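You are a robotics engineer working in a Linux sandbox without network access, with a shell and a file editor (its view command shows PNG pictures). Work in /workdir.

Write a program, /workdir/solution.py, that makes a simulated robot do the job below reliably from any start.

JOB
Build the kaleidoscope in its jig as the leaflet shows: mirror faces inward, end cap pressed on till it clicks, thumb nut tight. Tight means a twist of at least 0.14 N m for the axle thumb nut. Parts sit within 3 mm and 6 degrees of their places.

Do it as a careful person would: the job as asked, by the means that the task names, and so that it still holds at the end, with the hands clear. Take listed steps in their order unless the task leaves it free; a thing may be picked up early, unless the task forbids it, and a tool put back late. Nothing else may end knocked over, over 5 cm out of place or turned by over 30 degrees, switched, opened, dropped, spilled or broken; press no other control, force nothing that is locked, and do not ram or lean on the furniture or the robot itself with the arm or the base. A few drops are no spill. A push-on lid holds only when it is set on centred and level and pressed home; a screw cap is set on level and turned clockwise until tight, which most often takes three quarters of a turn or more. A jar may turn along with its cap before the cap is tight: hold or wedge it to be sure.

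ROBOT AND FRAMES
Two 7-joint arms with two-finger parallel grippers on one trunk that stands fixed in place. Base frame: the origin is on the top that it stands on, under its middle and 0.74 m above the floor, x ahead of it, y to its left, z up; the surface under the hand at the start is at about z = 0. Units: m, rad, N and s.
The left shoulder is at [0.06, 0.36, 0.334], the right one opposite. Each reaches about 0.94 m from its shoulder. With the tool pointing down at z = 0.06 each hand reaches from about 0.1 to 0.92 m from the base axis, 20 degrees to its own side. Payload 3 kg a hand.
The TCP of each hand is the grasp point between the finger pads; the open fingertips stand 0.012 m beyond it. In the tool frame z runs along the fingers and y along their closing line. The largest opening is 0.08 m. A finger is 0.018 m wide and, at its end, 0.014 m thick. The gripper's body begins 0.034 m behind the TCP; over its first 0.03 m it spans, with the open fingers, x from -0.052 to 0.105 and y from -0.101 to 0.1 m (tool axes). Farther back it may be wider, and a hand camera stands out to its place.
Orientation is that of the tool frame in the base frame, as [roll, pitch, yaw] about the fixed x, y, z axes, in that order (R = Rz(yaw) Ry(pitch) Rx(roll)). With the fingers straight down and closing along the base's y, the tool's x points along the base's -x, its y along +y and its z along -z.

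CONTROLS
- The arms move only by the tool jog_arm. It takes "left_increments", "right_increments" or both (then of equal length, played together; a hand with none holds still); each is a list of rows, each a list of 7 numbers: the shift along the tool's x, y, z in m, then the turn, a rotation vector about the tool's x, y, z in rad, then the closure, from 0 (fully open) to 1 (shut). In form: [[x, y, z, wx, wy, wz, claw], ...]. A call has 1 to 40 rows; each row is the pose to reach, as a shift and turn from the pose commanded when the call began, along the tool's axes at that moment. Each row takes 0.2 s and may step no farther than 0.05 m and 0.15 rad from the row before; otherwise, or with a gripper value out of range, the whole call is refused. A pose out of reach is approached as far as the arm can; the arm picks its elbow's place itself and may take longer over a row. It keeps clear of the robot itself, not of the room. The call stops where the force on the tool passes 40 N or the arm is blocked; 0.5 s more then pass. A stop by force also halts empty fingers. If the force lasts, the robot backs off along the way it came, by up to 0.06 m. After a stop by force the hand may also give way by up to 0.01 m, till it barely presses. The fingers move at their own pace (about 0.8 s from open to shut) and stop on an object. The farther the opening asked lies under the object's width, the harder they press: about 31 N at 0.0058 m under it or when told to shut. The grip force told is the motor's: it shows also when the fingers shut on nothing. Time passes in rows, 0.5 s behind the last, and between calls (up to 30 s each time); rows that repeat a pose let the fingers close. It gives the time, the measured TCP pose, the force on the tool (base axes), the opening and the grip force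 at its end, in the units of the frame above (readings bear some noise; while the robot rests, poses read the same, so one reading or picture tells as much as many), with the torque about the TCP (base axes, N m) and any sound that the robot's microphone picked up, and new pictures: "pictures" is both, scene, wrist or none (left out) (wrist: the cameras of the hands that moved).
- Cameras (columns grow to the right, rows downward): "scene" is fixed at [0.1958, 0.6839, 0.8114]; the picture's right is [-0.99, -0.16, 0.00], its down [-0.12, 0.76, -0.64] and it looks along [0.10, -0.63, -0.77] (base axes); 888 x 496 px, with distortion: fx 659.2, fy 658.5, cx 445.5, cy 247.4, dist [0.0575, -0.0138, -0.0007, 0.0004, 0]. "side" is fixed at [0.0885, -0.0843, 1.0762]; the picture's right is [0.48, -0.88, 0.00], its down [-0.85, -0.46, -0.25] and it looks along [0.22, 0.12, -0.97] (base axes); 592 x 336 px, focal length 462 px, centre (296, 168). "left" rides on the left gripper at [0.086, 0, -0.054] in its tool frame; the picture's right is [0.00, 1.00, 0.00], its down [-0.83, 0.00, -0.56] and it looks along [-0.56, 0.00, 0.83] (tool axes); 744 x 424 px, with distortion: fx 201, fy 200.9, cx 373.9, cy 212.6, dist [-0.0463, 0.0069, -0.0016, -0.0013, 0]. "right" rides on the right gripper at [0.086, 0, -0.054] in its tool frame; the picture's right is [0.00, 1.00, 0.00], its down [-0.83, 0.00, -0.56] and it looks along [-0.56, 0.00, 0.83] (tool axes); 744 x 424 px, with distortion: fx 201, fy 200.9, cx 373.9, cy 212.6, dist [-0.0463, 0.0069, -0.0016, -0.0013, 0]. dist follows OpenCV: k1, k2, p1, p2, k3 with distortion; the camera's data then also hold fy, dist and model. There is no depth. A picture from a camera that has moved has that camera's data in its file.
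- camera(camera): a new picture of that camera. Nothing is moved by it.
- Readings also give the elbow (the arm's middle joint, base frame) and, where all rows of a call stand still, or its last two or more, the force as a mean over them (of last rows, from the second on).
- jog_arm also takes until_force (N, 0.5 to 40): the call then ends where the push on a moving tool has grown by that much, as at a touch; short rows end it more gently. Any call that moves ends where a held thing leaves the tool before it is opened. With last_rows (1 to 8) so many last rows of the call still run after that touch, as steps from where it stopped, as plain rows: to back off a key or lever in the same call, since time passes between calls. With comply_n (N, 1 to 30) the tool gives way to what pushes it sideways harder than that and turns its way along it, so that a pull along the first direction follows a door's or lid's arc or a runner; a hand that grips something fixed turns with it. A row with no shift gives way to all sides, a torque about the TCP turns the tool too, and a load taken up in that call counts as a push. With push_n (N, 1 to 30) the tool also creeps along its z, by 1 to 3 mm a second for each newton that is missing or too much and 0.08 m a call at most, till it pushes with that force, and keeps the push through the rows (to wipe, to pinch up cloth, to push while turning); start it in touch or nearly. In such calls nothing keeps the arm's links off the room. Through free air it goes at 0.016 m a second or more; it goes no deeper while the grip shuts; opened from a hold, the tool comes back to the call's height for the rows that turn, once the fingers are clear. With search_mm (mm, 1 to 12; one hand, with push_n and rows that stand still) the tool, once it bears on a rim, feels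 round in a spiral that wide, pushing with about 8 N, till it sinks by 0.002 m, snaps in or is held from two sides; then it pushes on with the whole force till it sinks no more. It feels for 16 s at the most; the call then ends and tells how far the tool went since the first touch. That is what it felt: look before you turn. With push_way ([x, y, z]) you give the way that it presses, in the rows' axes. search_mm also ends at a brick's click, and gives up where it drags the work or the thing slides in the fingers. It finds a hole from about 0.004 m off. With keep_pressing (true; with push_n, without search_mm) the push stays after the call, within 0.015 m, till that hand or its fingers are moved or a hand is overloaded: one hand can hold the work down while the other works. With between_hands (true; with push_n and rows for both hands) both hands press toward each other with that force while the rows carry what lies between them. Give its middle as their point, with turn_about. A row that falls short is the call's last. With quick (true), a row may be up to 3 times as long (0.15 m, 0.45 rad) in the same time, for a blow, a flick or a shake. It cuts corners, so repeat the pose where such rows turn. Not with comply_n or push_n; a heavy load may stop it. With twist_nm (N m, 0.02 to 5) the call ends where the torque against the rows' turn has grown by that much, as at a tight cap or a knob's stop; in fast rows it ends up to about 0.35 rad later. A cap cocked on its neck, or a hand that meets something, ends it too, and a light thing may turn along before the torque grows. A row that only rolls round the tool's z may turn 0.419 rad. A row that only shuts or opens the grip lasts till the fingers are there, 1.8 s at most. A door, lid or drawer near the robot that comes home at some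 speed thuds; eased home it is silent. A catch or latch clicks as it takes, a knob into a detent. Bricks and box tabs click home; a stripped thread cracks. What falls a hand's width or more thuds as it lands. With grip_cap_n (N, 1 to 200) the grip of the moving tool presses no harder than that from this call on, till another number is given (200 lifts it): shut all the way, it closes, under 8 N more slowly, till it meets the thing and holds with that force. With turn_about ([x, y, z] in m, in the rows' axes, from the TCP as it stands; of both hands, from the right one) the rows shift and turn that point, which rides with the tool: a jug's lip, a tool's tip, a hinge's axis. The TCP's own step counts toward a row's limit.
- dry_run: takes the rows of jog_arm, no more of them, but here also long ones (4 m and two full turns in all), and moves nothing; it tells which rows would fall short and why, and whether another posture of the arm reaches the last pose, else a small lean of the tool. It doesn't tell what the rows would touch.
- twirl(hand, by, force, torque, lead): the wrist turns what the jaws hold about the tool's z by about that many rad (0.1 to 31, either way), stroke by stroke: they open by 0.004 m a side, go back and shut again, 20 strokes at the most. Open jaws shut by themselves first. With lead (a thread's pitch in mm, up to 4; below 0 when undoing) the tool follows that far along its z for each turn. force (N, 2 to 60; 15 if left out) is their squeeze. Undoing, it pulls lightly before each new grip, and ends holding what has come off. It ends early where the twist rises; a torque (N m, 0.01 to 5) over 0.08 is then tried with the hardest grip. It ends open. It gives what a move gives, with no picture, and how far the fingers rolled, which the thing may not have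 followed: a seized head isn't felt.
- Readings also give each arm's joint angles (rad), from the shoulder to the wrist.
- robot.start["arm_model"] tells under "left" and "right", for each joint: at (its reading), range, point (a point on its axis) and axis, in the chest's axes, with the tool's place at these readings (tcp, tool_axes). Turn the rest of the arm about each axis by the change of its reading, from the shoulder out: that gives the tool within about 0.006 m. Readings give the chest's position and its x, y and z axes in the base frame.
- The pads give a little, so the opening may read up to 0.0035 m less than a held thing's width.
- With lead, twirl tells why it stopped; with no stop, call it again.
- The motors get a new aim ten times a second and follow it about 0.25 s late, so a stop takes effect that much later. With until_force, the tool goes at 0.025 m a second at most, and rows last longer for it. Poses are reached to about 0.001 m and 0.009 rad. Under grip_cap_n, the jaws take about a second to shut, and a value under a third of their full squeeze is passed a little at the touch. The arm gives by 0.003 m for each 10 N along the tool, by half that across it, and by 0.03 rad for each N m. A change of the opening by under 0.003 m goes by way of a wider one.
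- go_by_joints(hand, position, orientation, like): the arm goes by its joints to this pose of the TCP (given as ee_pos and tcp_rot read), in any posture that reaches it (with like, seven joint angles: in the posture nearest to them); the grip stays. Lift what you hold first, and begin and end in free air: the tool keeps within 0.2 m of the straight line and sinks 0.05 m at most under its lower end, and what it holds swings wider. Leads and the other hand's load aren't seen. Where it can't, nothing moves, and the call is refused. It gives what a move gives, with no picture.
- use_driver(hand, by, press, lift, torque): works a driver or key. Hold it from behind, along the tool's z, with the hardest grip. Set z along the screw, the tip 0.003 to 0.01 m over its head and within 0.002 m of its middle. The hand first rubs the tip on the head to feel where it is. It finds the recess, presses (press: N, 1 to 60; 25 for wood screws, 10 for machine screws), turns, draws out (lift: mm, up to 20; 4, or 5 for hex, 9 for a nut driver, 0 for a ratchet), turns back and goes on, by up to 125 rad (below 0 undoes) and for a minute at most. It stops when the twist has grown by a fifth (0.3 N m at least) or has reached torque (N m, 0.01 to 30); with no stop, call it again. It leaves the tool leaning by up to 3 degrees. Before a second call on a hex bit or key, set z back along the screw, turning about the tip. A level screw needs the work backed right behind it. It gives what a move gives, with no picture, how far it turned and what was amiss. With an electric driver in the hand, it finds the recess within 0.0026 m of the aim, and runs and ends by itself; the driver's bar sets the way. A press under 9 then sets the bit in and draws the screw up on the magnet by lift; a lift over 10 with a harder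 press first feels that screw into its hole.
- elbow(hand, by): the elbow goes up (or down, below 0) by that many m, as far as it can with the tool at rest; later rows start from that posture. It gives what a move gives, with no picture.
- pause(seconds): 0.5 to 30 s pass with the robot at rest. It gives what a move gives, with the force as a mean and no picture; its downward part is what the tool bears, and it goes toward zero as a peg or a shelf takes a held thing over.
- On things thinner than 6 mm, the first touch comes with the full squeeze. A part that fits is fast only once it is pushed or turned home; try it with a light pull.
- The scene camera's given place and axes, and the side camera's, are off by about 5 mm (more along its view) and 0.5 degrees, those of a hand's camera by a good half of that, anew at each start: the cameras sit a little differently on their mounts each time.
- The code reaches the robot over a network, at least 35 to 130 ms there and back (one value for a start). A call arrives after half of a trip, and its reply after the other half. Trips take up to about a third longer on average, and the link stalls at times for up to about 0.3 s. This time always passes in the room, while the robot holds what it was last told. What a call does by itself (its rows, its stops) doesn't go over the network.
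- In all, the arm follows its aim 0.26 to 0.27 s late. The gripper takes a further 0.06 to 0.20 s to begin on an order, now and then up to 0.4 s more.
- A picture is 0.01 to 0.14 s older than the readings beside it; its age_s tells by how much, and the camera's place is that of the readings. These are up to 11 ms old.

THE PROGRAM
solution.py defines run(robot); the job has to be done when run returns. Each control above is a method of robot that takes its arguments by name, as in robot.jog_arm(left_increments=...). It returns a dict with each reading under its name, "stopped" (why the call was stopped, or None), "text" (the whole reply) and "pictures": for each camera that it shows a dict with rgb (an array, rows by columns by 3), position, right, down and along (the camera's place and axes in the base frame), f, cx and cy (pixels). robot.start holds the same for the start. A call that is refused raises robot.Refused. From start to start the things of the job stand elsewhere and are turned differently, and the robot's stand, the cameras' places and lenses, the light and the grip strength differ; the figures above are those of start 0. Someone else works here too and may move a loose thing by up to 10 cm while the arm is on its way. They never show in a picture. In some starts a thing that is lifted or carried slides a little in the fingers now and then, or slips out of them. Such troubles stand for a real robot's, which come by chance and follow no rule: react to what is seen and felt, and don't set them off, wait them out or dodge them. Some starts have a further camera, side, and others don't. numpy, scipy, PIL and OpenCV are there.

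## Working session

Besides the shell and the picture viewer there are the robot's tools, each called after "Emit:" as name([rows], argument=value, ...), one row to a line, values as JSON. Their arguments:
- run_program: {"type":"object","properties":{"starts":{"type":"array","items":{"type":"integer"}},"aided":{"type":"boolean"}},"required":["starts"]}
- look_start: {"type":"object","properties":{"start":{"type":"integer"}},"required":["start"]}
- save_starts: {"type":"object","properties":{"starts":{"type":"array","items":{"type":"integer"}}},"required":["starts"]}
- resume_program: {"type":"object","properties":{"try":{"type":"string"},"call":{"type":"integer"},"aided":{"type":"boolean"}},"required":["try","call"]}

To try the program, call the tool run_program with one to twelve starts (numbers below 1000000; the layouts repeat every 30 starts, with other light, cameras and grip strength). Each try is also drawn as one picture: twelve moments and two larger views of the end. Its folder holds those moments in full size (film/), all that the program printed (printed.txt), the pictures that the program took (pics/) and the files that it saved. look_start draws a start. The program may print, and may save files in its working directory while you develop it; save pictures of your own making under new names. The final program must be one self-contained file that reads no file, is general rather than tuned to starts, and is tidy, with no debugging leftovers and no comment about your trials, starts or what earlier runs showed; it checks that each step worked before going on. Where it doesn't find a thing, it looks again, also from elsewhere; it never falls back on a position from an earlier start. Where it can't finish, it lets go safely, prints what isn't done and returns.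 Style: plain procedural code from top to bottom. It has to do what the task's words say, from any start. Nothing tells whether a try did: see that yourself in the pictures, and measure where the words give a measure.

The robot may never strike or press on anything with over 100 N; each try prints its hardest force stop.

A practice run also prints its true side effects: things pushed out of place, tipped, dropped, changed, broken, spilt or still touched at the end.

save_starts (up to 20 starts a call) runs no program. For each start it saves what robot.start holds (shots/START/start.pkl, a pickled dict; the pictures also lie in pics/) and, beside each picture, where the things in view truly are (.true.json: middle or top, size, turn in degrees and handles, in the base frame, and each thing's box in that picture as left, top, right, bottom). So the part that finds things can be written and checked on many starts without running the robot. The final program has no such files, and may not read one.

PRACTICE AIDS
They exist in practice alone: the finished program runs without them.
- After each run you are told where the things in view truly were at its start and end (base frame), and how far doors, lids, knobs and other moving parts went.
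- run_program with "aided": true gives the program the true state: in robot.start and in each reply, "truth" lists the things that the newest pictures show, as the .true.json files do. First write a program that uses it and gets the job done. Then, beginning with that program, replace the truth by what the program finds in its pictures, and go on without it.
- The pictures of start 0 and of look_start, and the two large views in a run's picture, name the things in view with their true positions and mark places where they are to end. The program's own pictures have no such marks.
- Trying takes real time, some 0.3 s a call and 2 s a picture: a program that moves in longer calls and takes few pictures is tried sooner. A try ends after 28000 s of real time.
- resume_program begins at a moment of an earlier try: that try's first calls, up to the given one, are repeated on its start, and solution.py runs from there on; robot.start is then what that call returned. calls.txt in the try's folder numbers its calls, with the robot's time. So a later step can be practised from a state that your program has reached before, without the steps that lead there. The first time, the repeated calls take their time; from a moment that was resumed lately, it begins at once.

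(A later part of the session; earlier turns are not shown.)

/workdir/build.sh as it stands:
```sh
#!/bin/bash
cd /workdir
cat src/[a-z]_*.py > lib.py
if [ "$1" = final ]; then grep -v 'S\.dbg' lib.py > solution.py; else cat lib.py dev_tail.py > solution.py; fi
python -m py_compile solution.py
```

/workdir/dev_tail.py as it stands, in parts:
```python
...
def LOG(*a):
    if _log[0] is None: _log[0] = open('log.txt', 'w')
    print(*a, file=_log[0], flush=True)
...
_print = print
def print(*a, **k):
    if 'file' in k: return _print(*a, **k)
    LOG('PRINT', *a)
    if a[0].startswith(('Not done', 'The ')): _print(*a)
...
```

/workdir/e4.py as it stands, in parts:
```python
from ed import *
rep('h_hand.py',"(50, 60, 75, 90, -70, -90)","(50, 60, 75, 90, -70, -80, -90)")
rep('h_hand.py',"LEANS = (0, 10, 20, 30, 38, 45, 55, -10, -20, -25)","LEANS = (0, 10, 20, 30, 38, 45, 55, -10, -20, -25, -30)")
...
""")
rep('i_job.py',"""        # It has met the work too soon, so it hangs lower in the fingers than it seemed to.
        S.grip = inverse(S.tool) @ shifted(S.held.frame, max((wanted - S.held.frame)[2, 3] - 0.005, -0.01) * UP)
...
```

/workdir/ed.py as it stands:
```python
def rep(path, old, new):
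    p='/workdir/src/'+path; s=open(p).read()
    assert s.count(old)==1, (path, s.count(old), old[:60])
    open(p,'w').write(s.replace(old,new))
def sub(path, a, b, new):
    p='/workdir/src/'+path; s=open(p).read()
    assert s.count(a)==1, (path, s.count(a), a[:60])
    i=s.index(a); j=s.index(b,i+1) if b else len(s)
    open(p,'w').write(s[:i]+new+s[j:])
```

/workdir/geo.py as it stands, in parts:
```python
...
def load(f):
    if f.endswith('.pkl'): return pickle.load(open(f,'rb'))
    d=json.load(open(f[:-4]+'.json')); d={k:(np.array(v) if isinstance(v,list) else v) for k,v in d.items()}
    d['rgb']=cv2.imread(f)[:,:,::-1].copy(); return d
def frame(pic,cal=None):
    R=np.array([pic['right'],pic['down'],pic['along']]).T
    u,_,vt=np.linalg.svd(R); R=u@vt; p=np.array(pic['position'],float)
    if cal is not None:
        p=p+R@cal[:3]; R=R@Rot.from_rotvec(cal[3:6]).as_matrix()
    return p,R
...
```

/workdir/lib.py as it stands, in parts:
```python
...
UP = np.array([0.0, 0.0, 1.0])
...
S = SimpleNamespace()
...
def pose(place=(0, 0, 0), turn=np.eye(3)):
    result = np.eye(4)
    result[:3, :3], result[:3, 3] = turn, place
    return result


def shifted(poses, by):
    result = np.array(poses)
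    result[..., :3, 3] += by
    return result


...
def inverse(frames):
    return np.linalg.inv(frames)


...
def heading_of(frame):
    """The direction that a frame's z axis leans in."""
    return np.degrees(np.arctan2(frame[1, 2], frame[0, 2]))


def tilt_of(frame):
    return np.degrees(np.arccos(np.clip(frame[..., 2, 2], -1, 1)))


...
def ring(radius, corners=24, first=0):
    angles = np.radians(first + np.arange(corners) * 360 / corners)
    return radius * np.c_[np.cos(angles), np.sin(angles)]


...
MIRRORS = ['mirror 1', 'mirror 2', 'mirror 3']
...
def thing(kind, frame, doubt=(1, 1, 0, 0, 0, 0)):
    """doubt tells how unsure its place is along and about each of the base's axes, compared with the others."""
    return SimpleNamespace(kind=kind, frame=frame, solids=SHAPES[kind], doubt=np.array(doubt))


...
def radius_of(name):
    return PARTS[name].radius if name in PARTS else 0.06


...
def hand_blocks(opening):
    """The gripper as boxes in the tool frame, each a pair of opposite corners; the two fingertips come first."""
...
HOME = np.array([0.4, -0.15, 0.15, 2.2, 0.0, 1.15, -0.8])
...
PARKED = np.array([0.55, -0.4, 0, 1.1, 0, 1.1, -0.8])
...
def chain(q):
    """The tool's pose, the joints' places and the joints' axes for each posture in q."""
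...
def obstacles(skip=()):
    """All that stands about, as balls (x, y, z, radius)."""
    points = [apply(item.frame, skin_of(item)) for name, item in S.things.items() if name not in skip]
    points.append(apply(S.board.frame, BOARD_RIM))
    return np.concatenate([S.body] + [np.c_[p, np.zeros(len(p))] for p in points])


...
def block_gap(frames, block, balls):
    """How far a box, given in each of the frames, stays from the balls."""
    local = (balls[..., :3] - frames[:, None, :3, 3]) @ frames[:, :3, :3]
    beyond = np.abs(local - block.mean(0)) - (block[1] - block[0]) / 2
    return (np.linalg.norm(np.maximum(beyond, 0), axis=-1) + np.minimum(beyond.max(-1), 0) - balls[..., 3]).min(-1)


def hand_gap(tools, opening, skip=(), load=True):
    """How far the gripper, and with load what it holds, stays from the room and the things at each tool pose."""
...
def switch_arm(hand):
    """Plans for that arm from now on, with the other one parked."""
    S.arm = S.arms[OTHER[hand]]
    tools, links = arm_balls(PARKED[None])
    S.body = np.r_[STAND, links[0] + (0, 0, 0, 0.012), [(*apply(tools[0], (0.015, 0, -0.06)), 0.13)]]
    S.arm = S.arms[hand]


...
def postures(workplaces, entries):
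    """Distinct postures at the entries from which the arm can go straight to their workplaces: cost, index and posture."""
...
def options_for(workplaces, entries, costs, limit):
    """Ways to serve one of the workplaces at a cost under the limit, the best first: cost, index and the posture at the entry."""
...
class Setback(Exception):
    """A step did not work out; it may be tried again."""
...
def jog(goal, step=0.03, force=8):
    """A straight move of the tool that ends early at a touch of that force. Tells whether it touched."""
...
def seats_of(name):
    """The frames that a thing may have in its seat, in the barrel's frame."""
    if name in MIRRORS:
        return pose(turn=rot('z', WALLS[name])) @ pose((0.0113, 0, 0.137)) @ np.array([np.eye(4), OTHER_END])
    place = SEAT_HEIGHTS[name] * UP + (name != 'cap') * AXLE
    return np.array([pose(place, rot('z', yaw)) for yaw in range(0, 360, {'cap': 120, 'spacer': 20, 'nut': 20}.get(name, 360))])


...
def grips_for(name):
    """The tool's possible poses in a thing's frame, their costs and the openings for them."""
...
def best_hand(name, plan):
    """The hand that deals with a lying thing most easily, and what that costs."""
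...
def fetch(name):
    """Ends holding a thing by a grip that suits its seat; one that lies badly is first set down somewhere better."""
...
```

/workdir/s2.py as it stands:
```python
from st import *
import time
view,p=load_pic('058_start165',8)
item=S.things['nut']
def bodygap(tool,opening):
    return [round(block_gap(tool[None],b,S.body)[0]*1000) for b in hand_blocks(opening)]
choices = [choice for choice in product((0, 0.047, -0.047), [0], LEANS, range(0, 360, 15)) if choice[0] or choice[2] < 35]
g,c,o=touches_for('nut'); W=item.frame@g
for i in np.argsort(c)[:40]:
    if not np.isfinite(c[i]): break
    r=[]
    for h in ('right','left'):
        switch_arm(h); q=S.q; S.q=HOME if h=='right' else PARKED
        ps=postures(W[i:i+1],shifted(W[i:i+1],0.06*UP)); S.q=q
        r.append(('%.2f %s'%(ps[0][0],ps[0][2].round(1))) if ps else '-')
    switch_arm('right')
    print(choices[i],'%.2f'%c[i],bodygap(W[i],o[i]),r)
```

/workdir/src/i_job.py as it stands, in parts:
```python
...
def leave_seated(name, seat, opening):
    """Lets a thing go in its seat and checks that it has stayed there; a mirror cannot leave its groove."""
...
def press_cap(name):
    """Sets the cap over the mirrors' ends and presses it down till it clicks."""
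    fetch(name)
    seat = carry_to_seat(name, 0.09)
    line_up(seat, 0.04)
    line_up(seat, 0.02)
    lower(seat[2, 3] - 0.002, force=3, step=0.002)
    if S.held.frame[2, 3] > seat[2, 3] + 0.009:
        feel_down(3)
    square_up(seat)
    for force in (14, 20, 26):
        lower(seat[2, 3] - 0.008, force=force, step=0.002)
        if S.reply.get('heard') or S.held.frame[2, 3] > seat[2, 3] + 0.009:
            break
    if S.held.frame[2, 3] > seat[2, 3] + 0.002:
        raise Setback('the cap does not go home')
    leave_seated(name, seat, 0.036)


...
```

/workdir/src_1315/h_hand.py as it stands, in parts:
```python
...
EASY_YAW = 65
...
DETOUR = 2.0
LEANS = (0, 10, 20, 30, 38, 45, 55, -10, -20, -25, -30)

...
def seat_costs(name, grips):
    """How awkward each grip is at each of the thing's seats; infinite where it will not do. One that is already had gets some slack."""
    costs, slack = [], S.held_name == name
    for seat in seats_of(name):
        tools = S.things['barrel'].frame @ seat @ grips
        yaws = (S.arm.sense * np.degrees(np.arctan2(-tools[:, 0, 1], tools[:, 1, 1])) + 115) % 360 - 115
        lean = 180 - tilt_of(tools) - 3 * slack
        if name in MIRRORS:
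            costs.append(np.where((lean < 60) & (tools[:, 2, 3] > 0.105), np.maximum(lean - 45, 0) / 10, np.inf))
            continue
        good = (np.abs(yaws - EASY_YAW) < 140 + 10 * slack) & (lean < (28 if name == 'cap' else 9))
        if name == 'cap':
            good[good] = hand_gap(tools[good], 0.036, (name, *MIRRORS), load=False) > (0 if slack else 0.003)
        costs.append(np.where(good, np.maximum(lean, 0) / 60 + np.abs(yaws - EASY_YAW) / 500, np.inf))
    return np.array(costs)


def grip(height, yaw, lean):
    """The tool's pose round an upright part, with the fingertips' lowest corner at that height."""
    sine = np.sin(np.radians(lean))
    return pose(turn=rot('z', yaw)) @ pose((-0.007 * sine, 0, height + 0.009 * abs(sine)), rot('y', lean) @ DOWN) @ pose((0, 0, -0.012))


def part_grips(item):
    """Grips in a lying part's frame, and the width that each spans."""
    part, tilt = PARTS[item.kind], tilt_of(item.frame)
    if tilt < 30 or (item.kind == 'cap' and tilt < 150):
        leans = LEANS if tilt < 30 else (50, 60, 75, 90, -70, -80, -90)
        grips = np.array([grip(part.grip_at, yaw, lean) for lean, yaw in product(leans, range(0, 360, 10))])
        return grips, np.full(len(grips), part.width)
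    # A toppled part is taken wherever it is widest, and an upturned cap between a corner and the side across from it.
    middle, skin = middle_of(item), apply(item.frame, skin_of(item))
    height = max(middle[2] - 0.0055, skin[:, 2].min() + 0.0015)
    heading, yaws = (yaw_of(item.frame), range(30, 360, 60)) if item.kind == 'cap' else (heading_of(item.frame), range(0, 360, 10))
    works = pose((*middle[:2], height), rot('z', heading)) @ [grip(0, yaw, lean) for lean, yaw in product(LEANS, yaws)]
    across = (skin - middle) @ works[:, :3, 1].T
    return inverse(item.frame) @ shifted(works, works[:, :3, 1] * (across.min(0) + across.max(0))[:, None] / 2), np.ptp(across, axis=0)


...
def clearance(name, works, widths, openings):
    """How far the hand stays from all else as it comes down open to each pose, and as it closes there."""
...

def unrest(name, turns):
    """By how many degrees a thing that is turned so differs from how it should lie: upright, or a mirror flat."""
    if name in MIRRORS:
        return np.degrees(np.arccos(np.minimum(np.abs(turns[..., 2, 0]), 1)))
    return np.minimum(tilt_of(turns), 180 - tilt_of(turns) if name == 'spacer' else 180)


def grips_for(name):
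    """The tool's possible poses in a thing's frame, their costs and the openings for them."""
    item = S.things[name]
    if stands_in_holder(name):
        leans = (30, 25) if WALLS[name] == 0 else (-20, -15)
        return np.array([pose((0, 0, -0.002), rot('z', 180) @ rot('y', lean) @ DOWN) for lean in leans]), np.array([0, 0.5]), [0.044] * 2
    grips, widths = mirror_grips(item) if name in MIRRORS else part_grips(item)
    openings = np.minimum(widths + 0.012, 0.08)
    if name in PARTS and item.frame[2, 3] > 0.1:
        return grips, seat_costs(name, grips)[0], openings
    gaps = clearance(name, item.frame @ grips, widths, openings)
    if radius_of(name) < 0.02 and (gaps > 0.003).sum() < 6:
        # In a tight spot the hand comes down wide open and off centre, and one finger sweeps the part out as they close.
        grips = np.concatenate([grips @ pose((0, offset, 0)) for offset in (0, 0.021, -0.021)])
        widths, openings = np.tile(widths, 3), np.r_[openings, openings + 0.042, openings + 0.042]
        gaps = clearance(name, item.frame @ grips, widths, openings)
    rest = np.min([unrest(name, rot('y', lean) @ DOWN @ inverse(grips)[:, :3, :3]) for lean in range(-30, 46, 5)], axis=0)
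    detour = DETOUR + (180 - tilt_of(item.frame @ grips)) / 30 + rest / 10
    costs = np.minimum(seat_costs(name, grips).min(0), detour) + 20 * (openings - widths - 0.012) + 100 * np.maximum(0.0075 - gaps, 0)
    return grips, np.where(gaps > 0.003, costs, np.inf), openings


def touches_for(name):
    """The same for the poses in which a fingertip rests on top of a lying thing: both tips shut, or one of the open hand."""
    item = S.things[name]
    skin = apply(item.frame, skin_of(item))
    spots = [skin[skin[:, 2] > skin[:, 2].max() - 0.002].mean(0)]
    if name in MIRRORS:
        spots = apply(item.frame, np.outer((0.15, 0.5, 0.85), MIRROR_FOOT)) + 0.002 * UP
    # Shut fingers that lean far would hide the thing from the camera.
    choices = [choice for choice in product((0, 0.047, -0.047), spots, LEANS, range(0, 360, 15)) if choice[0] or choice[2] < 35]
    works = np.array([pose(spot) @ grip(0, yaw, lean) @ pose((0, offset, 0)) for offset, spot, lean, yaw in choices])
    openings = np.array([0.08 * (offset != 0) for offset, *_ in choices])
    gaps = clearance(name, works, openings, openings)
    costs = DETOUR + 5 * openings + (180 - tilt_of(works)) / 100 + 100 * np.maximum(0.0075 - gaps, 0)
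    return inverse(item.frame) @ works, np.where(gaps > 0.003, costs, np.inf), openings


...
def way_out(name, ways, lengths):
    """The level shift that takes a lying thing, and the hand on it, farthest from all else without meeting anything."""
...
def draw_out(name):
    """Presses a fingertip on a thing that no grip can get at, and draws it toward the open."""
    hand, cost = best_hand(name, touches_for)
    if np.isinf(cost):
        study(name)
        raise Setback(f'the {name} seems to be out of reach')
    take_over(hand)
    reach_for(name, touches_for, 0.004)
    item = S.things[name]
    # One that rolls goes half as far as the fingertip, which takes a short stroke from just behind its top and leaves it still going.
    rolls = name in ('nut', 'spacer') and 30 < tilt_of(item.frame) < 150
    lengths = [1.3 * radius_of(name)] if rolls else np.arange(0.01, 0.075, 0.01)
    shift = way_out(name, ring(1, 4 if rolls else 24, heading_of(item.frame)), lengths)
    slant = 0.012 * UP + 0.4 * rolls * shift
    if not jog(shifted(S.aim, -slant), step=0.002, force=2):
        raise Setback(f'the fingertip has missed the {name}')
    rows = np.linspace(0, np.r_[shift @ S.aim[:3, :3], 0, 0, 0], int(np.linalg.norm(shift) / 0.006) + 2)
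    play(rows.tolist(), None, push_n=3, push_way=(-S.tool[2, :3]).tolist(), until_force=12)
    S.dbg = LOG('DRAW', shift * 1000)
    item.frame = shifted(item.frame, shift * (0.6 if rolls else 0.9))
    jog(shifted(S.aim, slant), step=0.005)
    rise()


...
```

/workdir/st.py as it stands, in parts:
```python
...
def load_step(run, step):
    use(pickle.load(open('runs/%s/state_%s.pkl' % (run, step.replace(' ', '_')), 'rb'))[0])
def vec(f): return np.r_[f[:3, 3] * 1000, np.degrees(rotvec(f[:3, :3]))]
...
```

```bash
cd /workdir; cat > e_tmp.py <<'E'
from ed import *
f='h_hand.py'
rep(f,'''    costs, slack = [], S.held_name == name
''','''    costs, slack = [], S.held_name == name
    by_knob = (name == 'cap') & (np.abs(inverse(grips)[:, 1, 3]) < 0.004)
''')
rep(f,'''            good[good] = hand_gap(tools[good], 0.036, (name, *MIRRORS), load=False) > (0 if slack else 0.003)
        costs.append(np.where(good, np.maximum(lean, 0) / 60 + np.abs(yaws - EASY_YAW) / 500, np.inf))
''','''            for some, opening in ((good & by_knob, 0.036), (good & ~by_knob, 0.06)):
                good[some] = hand_gap(tools[some], opening, (name, *MIRRORS), load=False) > (0 if slack else 0.003)
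        costs.append(np.where(good, np.maximum(lean, 0) / 60 + np.abs(yaws - EASY_YAW) / 500 + KNOB_COST * by_knob, np.inf))
''')
rep(f,'''LEANS = (''','''# The cap's low knob gives less hold than its body does.
KNOB_COST = 1.2
LEANS = (''')
rep(f,'''        grips = np.array([grip(part.grip_at, yaw, lean) for lean, yaw in product(leans, range(0, 360, 10))])
        return grips, np.full(len(grips), part.width)
''','''        choices = [(grip(part.grip_at, yaw, lean), part.width) for lean, yaw in product(leans, range(0, 360, 10))]
        if item.kind == 'cap' and tilt < 30:
            choices += [(grip(0.003, yaw, lean) @ pose((0, -0.0083 * (-1) ** (yaw // 60), 0)), 0.05)
                        for lean, yaw in product((15, 25, *LEANS), range(30, 360, 60))]
        return [np.array(column) for column in zip(*choices)]
''')
rep(f,'''def unrest(name, turns):''','''def finger_gap(works, openings):
    """How far the fingertips stay from the robot itself, which keeps them farther off than the rest of the hand."""
    across = works[:, :3, 1] * np.reshape(openings, (-1, 1)) / 2
    return np.min([block_gap(shifted(works, side * across), block, S.body) for side, block in zip((1, -1), hand_blocks(0))], axis=0)


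def crowding(works, openings, gaps):
    """What it costs to work with such gaps round the hand, or where the arm has fallen short before; infinite where there is no room."""
    costs = 100 * np.maximum(0.0075 - gaps, 0) + 50 * np.maximum(0.018 - finger_gap(works, openings), 0)
    for q in S.arm.refused:
        apart = np.abs(works - chain(q[None])[0])
        costs += (apart[:, :3, 3].max(1) < 0.02) & (apart.max((1, 2)) < 0.15)
    return np.where(gaps > 0.003, costs, np.inf)


def rolls(name):
    return name in ('nut', 'spacer') and 30 < tilt_of(S.things[name].frame) < 150


def unrest(name, turns):''')
rep(f,'''    costs = np.minimum(seat_costs(name, grips).min(0), detour) + 20 * (openings - widths - 0.012) + 100 * np.maximum(0.0075 - gaps, 0)
    return grips, np.where(gaps > 0.003, costs, np.inf), openings
''','''    costs = np.minimum(seat_costs(name, grips).min(0), detour) + 20 * (openings - widths - 0.012)
    return grips, costs + crowding(item.frame @ grips, openings, gaps), openings
''')
rep(f,'''    gaps = clearance(name, works, openings, openings)
    costs = DETOUR + 5 * openings + (180 - tilt_of(works)) / 100 + 100 * np.maximum(0.0075 - gaps, 0)
    return inverse(item.frame) @ works, np.where(gaps > 0.003, costs, np.inf), openings
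''','''    # A leaning fingertip bears on an edge, which should lie along the way that the thing rolls.
    askew = rolls(name) * np.abs(works[:, 2, 0] * (works[:, :3, 1] @ item.frame[:3, 2]))
    costs = DETOUR + 5 * openings + (180 - tilt_of(works)) / 100 + askew
    return inverse(item.frame) @ works, costs + crowding(works, openings, clearance(name, works, openings, openings)), openings
''')
sub(f,'''    item = S.things[name]
    # One that rolls''','''        raise Setback(f'the fingertip has missed''','''    item, rolling = S.things[name], rolls(name)
    # One that rolls goes half as far as the fingertip, which takes a short stroke from just behind its top and leaves it still going.
    lengths = [1.3 * radius_of(name)] if rolling else np.arange(0.01, 0.075, 0.01)
    shift = way_out(name, ring(1, 4 if rolling else 24, heading_of(item.frame)), lengths)
    slant = 0.012 * UP + 0.4 * rolling * shift
    if not jog(shifted(S.aim, -slant if finger_gap(S.aim[None], S.width)[0] > 0.016 else -0.012 * UP), step=0.002, force=2):
''')
rep(f,'(0.6 if rolls else 0.9)','(0.6 if rolling else 0.9)')
rep('i_job.py','''    leave_seated(name, seat, 0.036)''','''    leave_seated(name, seat, S.width + 0.011)''')
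E
cat ed.py; python e_tmp.py; sed -n '/^def draw_out/,/^def pick/p' src/h_hand.py
```

```text
def rep(path, old, new):
    p='/workdir/src/'+path; s=open(p).read()
    assert s.count(old)==1, (path, s.count(old), old[:60])
    open(p,'w').write(s.replace(old,new))
def sub(path, a, b, new):
    p='/workdir/src/'+path; s=open(p).read()
    assert s.count(a)==1, (path, s.count(a), a[:60])
    i=s.index(a); j=s.index(b,i+1) if b else len(s)
    open(p,'w').write(s[:i]+new+s[j:])
def draw_out(name):
    """Presses a fingertip on a thing that no grip can get at, and draws it toward the open."""
    hand, cost = best_hand(name, touches_for)
    if np.isinf(cost):
        study(name)
        raise Setback(f'the {name} seems to be out of reach')
    take_over(hand)
    reach_for(name, touches_for, 0.004)
    item, rolling = S.things[name], rolls(name)
    # One that rolls goes half as far as the fingertip, which takes a short stroke from just behind its top and leaves it still going.
    lengths = [1.3 * radius_of(name)] if rolling else np.arange(0.01, 0.075, 0.01)
    shift = way_out(name, ring(1, 4 if rolling else 24, heading_of(item.frame)), lengths)
    slant = 0.012 * UP + 0.4 * rolling * shift
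    if not jog(shifted(S.aim, -slant if finger_gap(S.aim[None], S.width)[0] > 0.016 else -0.012 * UP), step=0.002, force=2):
        raise Setback(f'the fingertip has missed the {name}')
    rows = np.linspace(0, np.r_[shift @ S.aim[:3, :3], 0, 0, 0], int(np.linalg.norm(shift) / 0.006) + 2)
    play(rows.tolist(), None, push_n=3, push_way=(-S.tool[2, :3]).tolist(), until_force=12)
    S.dbg = LOG('DRAW', shift * 1000)
    item.frame = shifted(item.frame, shift * (0.6 if rolling else 0.9))
    jog(shifted(S.aim, slant), step=0.005)
    rise()


def pick(name):
```

```bash
cd /workdir; echo '{"until":"cap"}' > dev.json; ./build.sh; cat > s4.py <<'E'
from st import *
import glob, time
from multiprocessing import Pool
def one(f):
    run=f.split('/')[1]
    load_step(run,'cap')
    if 'cap' not in S.things or not hasattr(S,'arms'): return run+' none'
    t=time.time(); h,c=best_hand('cap',grips_for)
    if h!=S.arm.hand: switch_arm(h); S.q=PARKED
    g,cs,o=grips_for('cap'); W=S.things['cap'].frame@g
    op=options_for(W,shifted(W,.06*UP),cs,np.inf)
    if not op: return run+' no option'
    i=op[0][1]
    return '%s %s effort %.2f opening %.0f lean %.0f cost %.2f/%.2f tilt %.0f nbody %d t %.1f'%(run,h,c,o[i]*1000,180-tilt_of(g[i]),cs[i],op[0][0],tilt_of(S.things['cap'].frame),((o>.05)&(cs<1.5)).sum(),time.time()-t)
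fs=sorted(glob.glob('runs/05[02]*/state_cap.pkl'))
with Pool(4) as p:
    for r in p.imap(one,fs): print(r)
E
nproc; OMP_NUM_THREADS=1 python s4.py; python s2.py
```

```text
2
050_start100 right effort 1.81 opening 62 lean 10 cost 0.49/0.83 tilt 0 nbody 12 t 25.6
050_start101 right effort 1.92 opening 62 lean 10 cost 0.49/0.92 tilt 0 nbody 12 t 34.9
050_start102 left effort 2.24 opening 62 lean 10 cost 0.49/0.87 tilt 0 nbody 4 t 31.6
050_start103 left effort 2.10 opening 62 lean 10 cost 0.49/0.75 tilt 0 nbody 12 t 23.7
050_start104 left effort 1.97 opening 62 lean 10 cost 0.42/0.88 tilt 1 nbody 4 t 23.2
050_start106 right effort 1.89 opening 62 lean 15 cost 0.49/1.01 tilt 0 nbody 6 t 17.7
050_start107 left effort 2.07 opening 62 lean 10 cost 0.49/0.70 tilt 0 nbody 12 t 26.8
050_start108 right effort 1.93 opening 62 lean 10 cost 0.49/0.72 tilt 0 nbody 12 t 29.4
050_start109 left effort 4.22 opening 38 lean 20 cost 1.60/1.85 tilt 0 nbody 1 t 7.6
050_start110 right effort 2.51 opening 62 lean 25 cost 0.79/1.35 tilt 1 nbody 12 t 17.5
050_start111 right effort 1.80 opening 62 lean 10 cost 0.49/0.88 tilt 0 nbody 12 t 31.0
050_start112 right effort 1.86 opening 62 lean 10 cost 0.49/0.89 tilt 0 nbody 12 t 16.1
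052_start121 left effort 2.31 opening 62 lean 15 cost 0.57/1.04 tilt 0 nbody 4 t 14.4
052_start122 right effort 1.99 opening 62 lean 10 cost 0.49/0.78 tilt 0 nbody 12 t 28.6
052_start123 left effort 2.20 opening 62 lean 15 cost 0.57/0.96 tilt 0 nbody 3 t 13.7
052_start124 right effort 1.79 opening 62 lean 10 cost 0.49/0.81 tilt 0 nbody 12 t 23.7
052_start125 left effort 2.17 opening 62 lean 10 cost 0.49/0.82 tilt 0 nbody 8 t 28.7
052_start126 right effort 1.94 opening 62 lean 10 cost 0.49/0.73 tilt 0 nbody 12 t 12.7
052_start127 left effort 2.07 opening 62 lean 10 cost 0.49/0.72 tilt 0 nbody 11 t 27.2
052_start128 right effort 2.23 opening 62 lean 25 cost 0.74/1.07 tilt 0 nbody 7 t 17.3
052_start129 right effort 1.98 opening 62 lean 10 cost 0.49/0.76 tilt 0 nbody 12 t 11.2
052_start130 right effort 1.81 opening 62 lean 10 cost 0.49/0.84 tilt 0 nbody 12 t 25.7
052_start131 right effort 1.91 opening 62 lean 10 cost 0.49/0.92 tilt 0 nbody 12 t 26.5
052_start132 left effort 2.24 opening 62 lean 10 cost 0.49/0.87 tilt 0 nbody 4 t 23.9
(0.047, 0, -25, 150) 3.46 [66, 15, 65, 12, 8, 16, 3, 104, 69] ['-', '-']
(0.047, 0, -30, 150) 3.56 [65, 14, 66, 13, 12, 22, 8, 106, 73] ['-', '-']
(-0.047, 0, -30, 120) 3.69 [14, 60, 14, 61, 14, 24, 6, 106, 72] ['-', '-']
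(-0.047, 0, 55, 0) 3.70 [12, 90, 10, 94, 3, 23, 74, 27, 37] ['1.11 [-0.6 -0.   0.1  3.  -0.5  1.1 -0.1]', '-']
(-0.047, 0, 55, 345) 3.94 [12, 78, 15, 84, 18, 38, 76, 18, 32] ['0.99 [-0.7  0.   0.1  2.9 -0.4  1.1 -0.1]', '-']
(-0.047, 0, 55, 330) 4.06 [12, 64, 20, 71, 30, 50, 75, 10, 26] ['0.96 [-0.9  0.   0.1  2.9 -0.3  1.1 -0.1]', '-']
(0.047, 0, 55, 300) 4.31 [59, 12, 66, 21, 32, 52, 75, 7, 24] ['0.95 [-0.9  0.   0.1  2.9  0.3  1.1  0.1]', '-']
(0.047, 0, 55, 270) 4.51 [87, 12, 91, 12, 8, 28, 75, 24, 36] ['1.22 [-1.2 -0.   0.1  3.   0.5  1.1  0.1]', '-']
```

```bash
cd /workdir; cat > s5.py <<'E'
from st import *
load_step('052_start122','cap')
seat=S.things['barrel'].frame@seats_of('cap')[0]
for yaw in (150,210,90,270):
  for lean in (10,15,20,25,-20,-25):
    T=seat@grip(0.003,yaw,lean)@pose((0,-0.0083*(-1)**(yaw//60),0))
    balls=obstacles(('cap',*MIRRORS))
    print(yaw,lean,[round(block_gap(T[None],b,balls)[0]*1000,1) for b in hand_blocks(0.06)])
E
python s5.py
```

```text
150 10 [np.float64(5.9), np.float64(8.7), np.float64(22.8), np.float64(24.9), np.float64(4.6), np.float64(4.0), np.float64(45.7), np.float64(34.5), np.float64(6.0)]
150 15 [np.float64(6.0), np.float64(8.9), np.float64(22.1), np.float64(25.1), np.float64(8.1), np.float64(8.5), np.float64(49.2), np.float64(29.4), np.float64(9.4)]
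150 20 [np.float64(6.3), np.float64(8.9), np.float64(21.4), np.float64(25.2), np.float64(11.3), np.float64(14.4), np.float64(49.2), np.float64(24.6), np.float64(13.2)]
150 25 [np.float64(6.7), np.float64(8.9), np.float64(20.5), np.float64(25.1), np.float64(14.8), np.float64(20.4), np.float64(47.1), np.float64(20.2), np.float64(17.2)]
150 -20 [np.float64(6.3), np.float64(8.9), np.float64(21.4), np.float64(22.4), np.float64(-12.9), np.float64(-2.5), np.float64(14.0), np.float64(56.3), np.float64(20.3)]
150 -25 [np.float64(6.7), np.float64(8.9), np.float64(20.5), np.float64(22.3), np.float64(-12.7), np.float64(-1.6), np.float64(8.3), np.float64(57.7), np.float64(25.1)]
210 10 [np.float64(8.7), np.float64(5.9), np.float64(24.9), np.float64(22.8), np.float64(4.6), np.float64(4.0), np.float64(45.7), np.float64(34.5), np.float64(6.0)]
210 15 [np.float64(8.9), np.float64(6.0), np.float64(25.1), np.float64(22.1), np.float64(8.1), np.float64(8.5), np.float64(49.2), np.float64(29.4), np.float64(9.4)]
210 20 [np.float64(8.9), np.float64(6.3), np.float64(25.2), np.float64(21.4), np.float64(11.3), np.float64(14.4), np.float64(49.2), np.float64(24.6), np.float64(13.2)]
210 25 [np.float64(8.9), np.float64(6.7), np.float64(25.1), np.float64(20.5), np.float64(14.8), np.float64(20.4), np.float64(47.1), np.float64(20.2), np.float64(17.2)]
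210 -20 [np.float64(8.9), np.float64(6.3), np.float64(22.4), np.float64(21.4), np.float64(-12.9), np.float64(-2.5), np.float64(14.0), np.float64(56.3), np.float64(20.3)]
210 -25 [np.float64(8.9), np.float64(6.7), np.float64(22.3), np.float64(20.5), np.float64(-12.7), np.float64(-1.6), np.float64(8.3), np.float64(57.7), np.float64(25.1)]
90 10 [np.float64(8.7), np.float64(-5.8), np.float64(24.9), np.float64(-4.3), np.float64(-12.4), np.float64(0.6), np.float64(27.8), np.float64(54.7), np.float64(10.0)]
90 15 [np.float64(8.9), np.float64(-5.8), np.float64(25.1), np.float64(-3.6), np.float64(-8.6), np.float64(2.3), np.float64(31.0), np.float64(49.3), np.float64(8.2)]
90 20 [np.float64(8.9), np.float64(-5.8), np.float64(25.2), np.float64(-3.6), np.float64(-6.1), np.float64(4.3), np.float64(34.1), np.float64(44.1), np.float64(9.2)]
90 25 [np.float64(8.9), np.float64(-5.8), np.float64(25.1), np.float64(-3.0), np.float64(-3.8), np.float64(6.8), np.float64(37.1), np.float64(39.1), np.float64(11.2)]
90 -20 [np.float64(8.9), np.float64(-5.8), np.float64(25.2), np.float64(-3.5), np.float64(-6.1), np.float64(4.3), np.float64(8.0), np.float64(62.5), np.float64(41.0)]
90 -25 [np.float64(8.9), np.float64(-5.8), np.float64(25.1), np.float64(-3.0), np.float64(-3.8), np.float64(6.8), np.float64(8.0), np.float64(60.6), np.float64(45.7)]
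270 10 [np.float64(-5.8), np.float64(8.7), np.float64(-4.3), np.float64(24.9), np.float64(-12.4), np.float64(0.6), np.float64(27.8), np.float64(54.7), np.float64(10.0)]
270 15 [np.float64(-5.8), np.float64(8.9), np.float64(-3.6), np.float64(25.1), np.float64(-8.6), np.float64(2.3), np.float64(31.0), np.float64(49.3), np.float64(8.2)]
270 20 [np.float64(-5.8), np.float64(8.9), np.float64(-3.5), np.float64(25.2), np.float64(-6.1), np.float64(4.3), np.float64(34.1), np.float64(44.1), np.float64(9.2)]
270 25 [np.float64(-5.8), np.float64(8.9), np.float64(-3.0), np.float64(25.1), np.float64(-3.8), np.float64(6.8), np.float64(37.1), np.float64(39.1), np.float64(11.2)]
270 -20 [np.float64(-5.8), np.float64(8.9), np.float64(-3.6), np.float64(25.2), np.float64(-6.1), np.float64(4.3), np.float64(8.0), np.float64(62.5), np.float64(41.0)]
270 -25 [np.float64(-5.8), np.float64(8.9), np.float64(-3.0), np.float64(25.1), np.float64(-3.8), np.float64(6.8), np.float64(8.0), np.float64(60.6), np.float64(45.7)]
```

```bash
cd /workdir; python - <<'E'
from ed import *
rep('h_hand.py','product((15, 25, *LEANS), range(30, 360, 60))','product((0, 20, 25, 38, -20), range(30, 360, 60))')
E
./build.sh; cat > s5.py <<'E'
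from st import *
load_step('052_start122','cap')
import glob,json
B=[]
for f in sorted(glob.glob('runs/05[02]*/state_cap.pkl')):
    st=pickle.load(open(f,'rb'))[0]; B.append(st['board'].frame)
print(np.array([vec(b)[[0,1,5]] for b in B]).T.round(0))
for x,y in ((.31,-.13),(.38,-.13),(.45,-.13),(.31,-.17),(.38,-.17),(.45,-.17),(.31,-.09),(.45,-.09)):
  S.board.frame=pose((x,y,0)); S.things={'barrel':thing('barrel',S.board.frame),'jig':thing('jig',S.board.frame)}
  seat=S.things['barrel'].frame@seats_of('cap')[0]; r=[]
  for h in ('right','left'):
    switch_arm(h); S.q=HOME
    for yaw in (150,210):
      T=(seat@grip(0.003,yaw,20)@pose((0,-0.0083*(-1)**(yaw//60),0)))[None]
      ps=postures(T,shifted(T,.09*UP)); r.append('%s%d %s'%(h[0],yaw,'%.2f %s'%(ps[0][0],ps[0][2].round(1)[[0,2,4,5,6]]) if ps else '-'))
  print(x,y,r)
E
python s5.py
```

```text
[[ 320.  320.  370.  370.  370.  320.  371.  370.  370.  319.  371.  320.  370.  370.  370.  370.  320.  370.  370.  371.  370.  320.  320.  370.]
 [  20.   70.  -80. -129.  -81.  -31.  -80.  -79.   21. -129. -129.  -29.  -81.  -30. -130.   20. -129.  -80. -130.  -80.  -80.   20.   70.  -80.]
 [   0.    0.   -0.    0.    0.    0.    0.    0.    0.    0.    0.    0.    0.    0.    0.    0.    0.    0.    0.   -0.    0.    0.    0.    0.]]
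0.31 -0.13 ['r150 0.18 [ 0.7  0.2 -0.4  0.7 -1.5]', 'r210 1.73 [ 1.1 -0.2  2.8 -0.5  0.6]', 'l150 0.30 [ 1.   0.1 -0.5  0.4 -2.2]', 'l210 0.19 [ 1.   0.1 -0.5  1.  -1.1]']
0.38 -0.13 ['r150 0.21 [ 0.6  0.1 -0.5  0.7 -1.5]', 'r210 0.53 [ 1.  -0.5 -0.6  0.4 -2.6]', 'l150 0.31 [ 0.8  0.1 -0.4  0.4 -2.3]', 'l210 0.18 [ 0.9  0.1 -0.5  0.9 -1.2]']
0.45 -0.13 ['r150 0.23 [ 0.4  0.2 -0.5  0.6 -1.6]', 'r210 0.39 [ 0.5  0.   0.   0.3 -3.2]', 'l150 0.33 [ 0.8  0.1 -0.4  0.5 -2.5]', 'l210 0.18 [ 0.9  0.1 -0.5  1.  -1.3]']
0.31 -0.17 ['r150 0.71 [ 1.2 -0.5 -0.8  0.9 -1.2]', 'r210 1.66 [-0.   0.5 -2.7 -0.5 -0.4]', 'l150 0.30 [ 1.   0.2 -0.5  0.5 -2.1]', 'l210 0.20 [ 1.1  0.1 -0.5  1.  -1.1]']
0.38 -0.17 ['r150 0.22 [ 0.5  0.2 -0.4  0.6 -1.6]', 'r210 0.89 [ 1.  -0.7 -0.8  0.4 -2.6]', 'l150 0.31 [ 0.9  0.1 -0.4  0.5 -2.3]', 'l210 0.18 [ 1.   0.2 -0.5  1.  -1.2]']
0.45 -0.17 ['r150 0.24 [ 0.4  0.2 -0.5  0.6 -1.7]', 'r210 0.73 [ 1.5 -1.2 -1.   0.5 -2.5]', 'l150 0.32 [ 0.8  0.1 -0.4  0.5 -2.4]', 'l210 0.19 [ 0.9  0.1 -0.5  1.  -1.3]']
0.31 -0.09 ['r150 0.17 [ 0.8  0.1 -0.4  0.7 -1.4]', 'r210 0.86 [ 1.2 -0.5 -0.8  0.5 -2.3]', 'l150 0.31 [ 0.9  0.2 -0.4  0.4 -2.2]', 'l210 0.19 [ 1.   0.2 -0.5  0.9 -1.2]']
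0.45 -0.09 ['r150 0.22 [ 0.6  0.1 -0.5  0.7 -1.5]', 'r210 0.34 [ 0.4  0.2  0.   0.3 -3.1]', 'l150 0.33 [ 0.7  0.1 -0.3  0.4 -2.5]', 'l210 0.19 [ 0.8  0.1 -0.5  0.9 -1.4]']
```

```bash
cd /workdir; python - <<'E'
from ed import *
rep('h_hand.py',"""        good = (np.abs(yaws - EASY_YAW) < 140 + 10 * slack) & (lean < (28 if name == 'cap' else 9))
""","""        most_yaw, most_lean = (150, 28) if name == 'cap' else (140, 9)
        good = (np.abs(yaws - EASY_YAW) < most_yaw + 10 * slack) & (lean < most_lean)
""")
E
echo '{"until":"cap","skip":["mirror 1","mirror 2"]}' > dev.json; ./build.sh
```

```text
(no output)
```

```bash
cd /workdir; cat > x_fetch2.py <<'E'
def _fetch_step(_):
    if 'nut' in S.things and S.things['nut'].frame[0, 3] > 0.16 and not S.held and not S.__dict__.get('near'): return
    S.near = True
    fetch('nut'); LOG('FETCHED'); _print('fetched', S.reply['t'])
STEPS = STEPS[:5] + [('nut', _fetch_step)]
STEP_TIME = 400
E
echo '{"exp":"x_fetch2.py"}' > dev.json; ./build.sh
```

```text
(no output)
```

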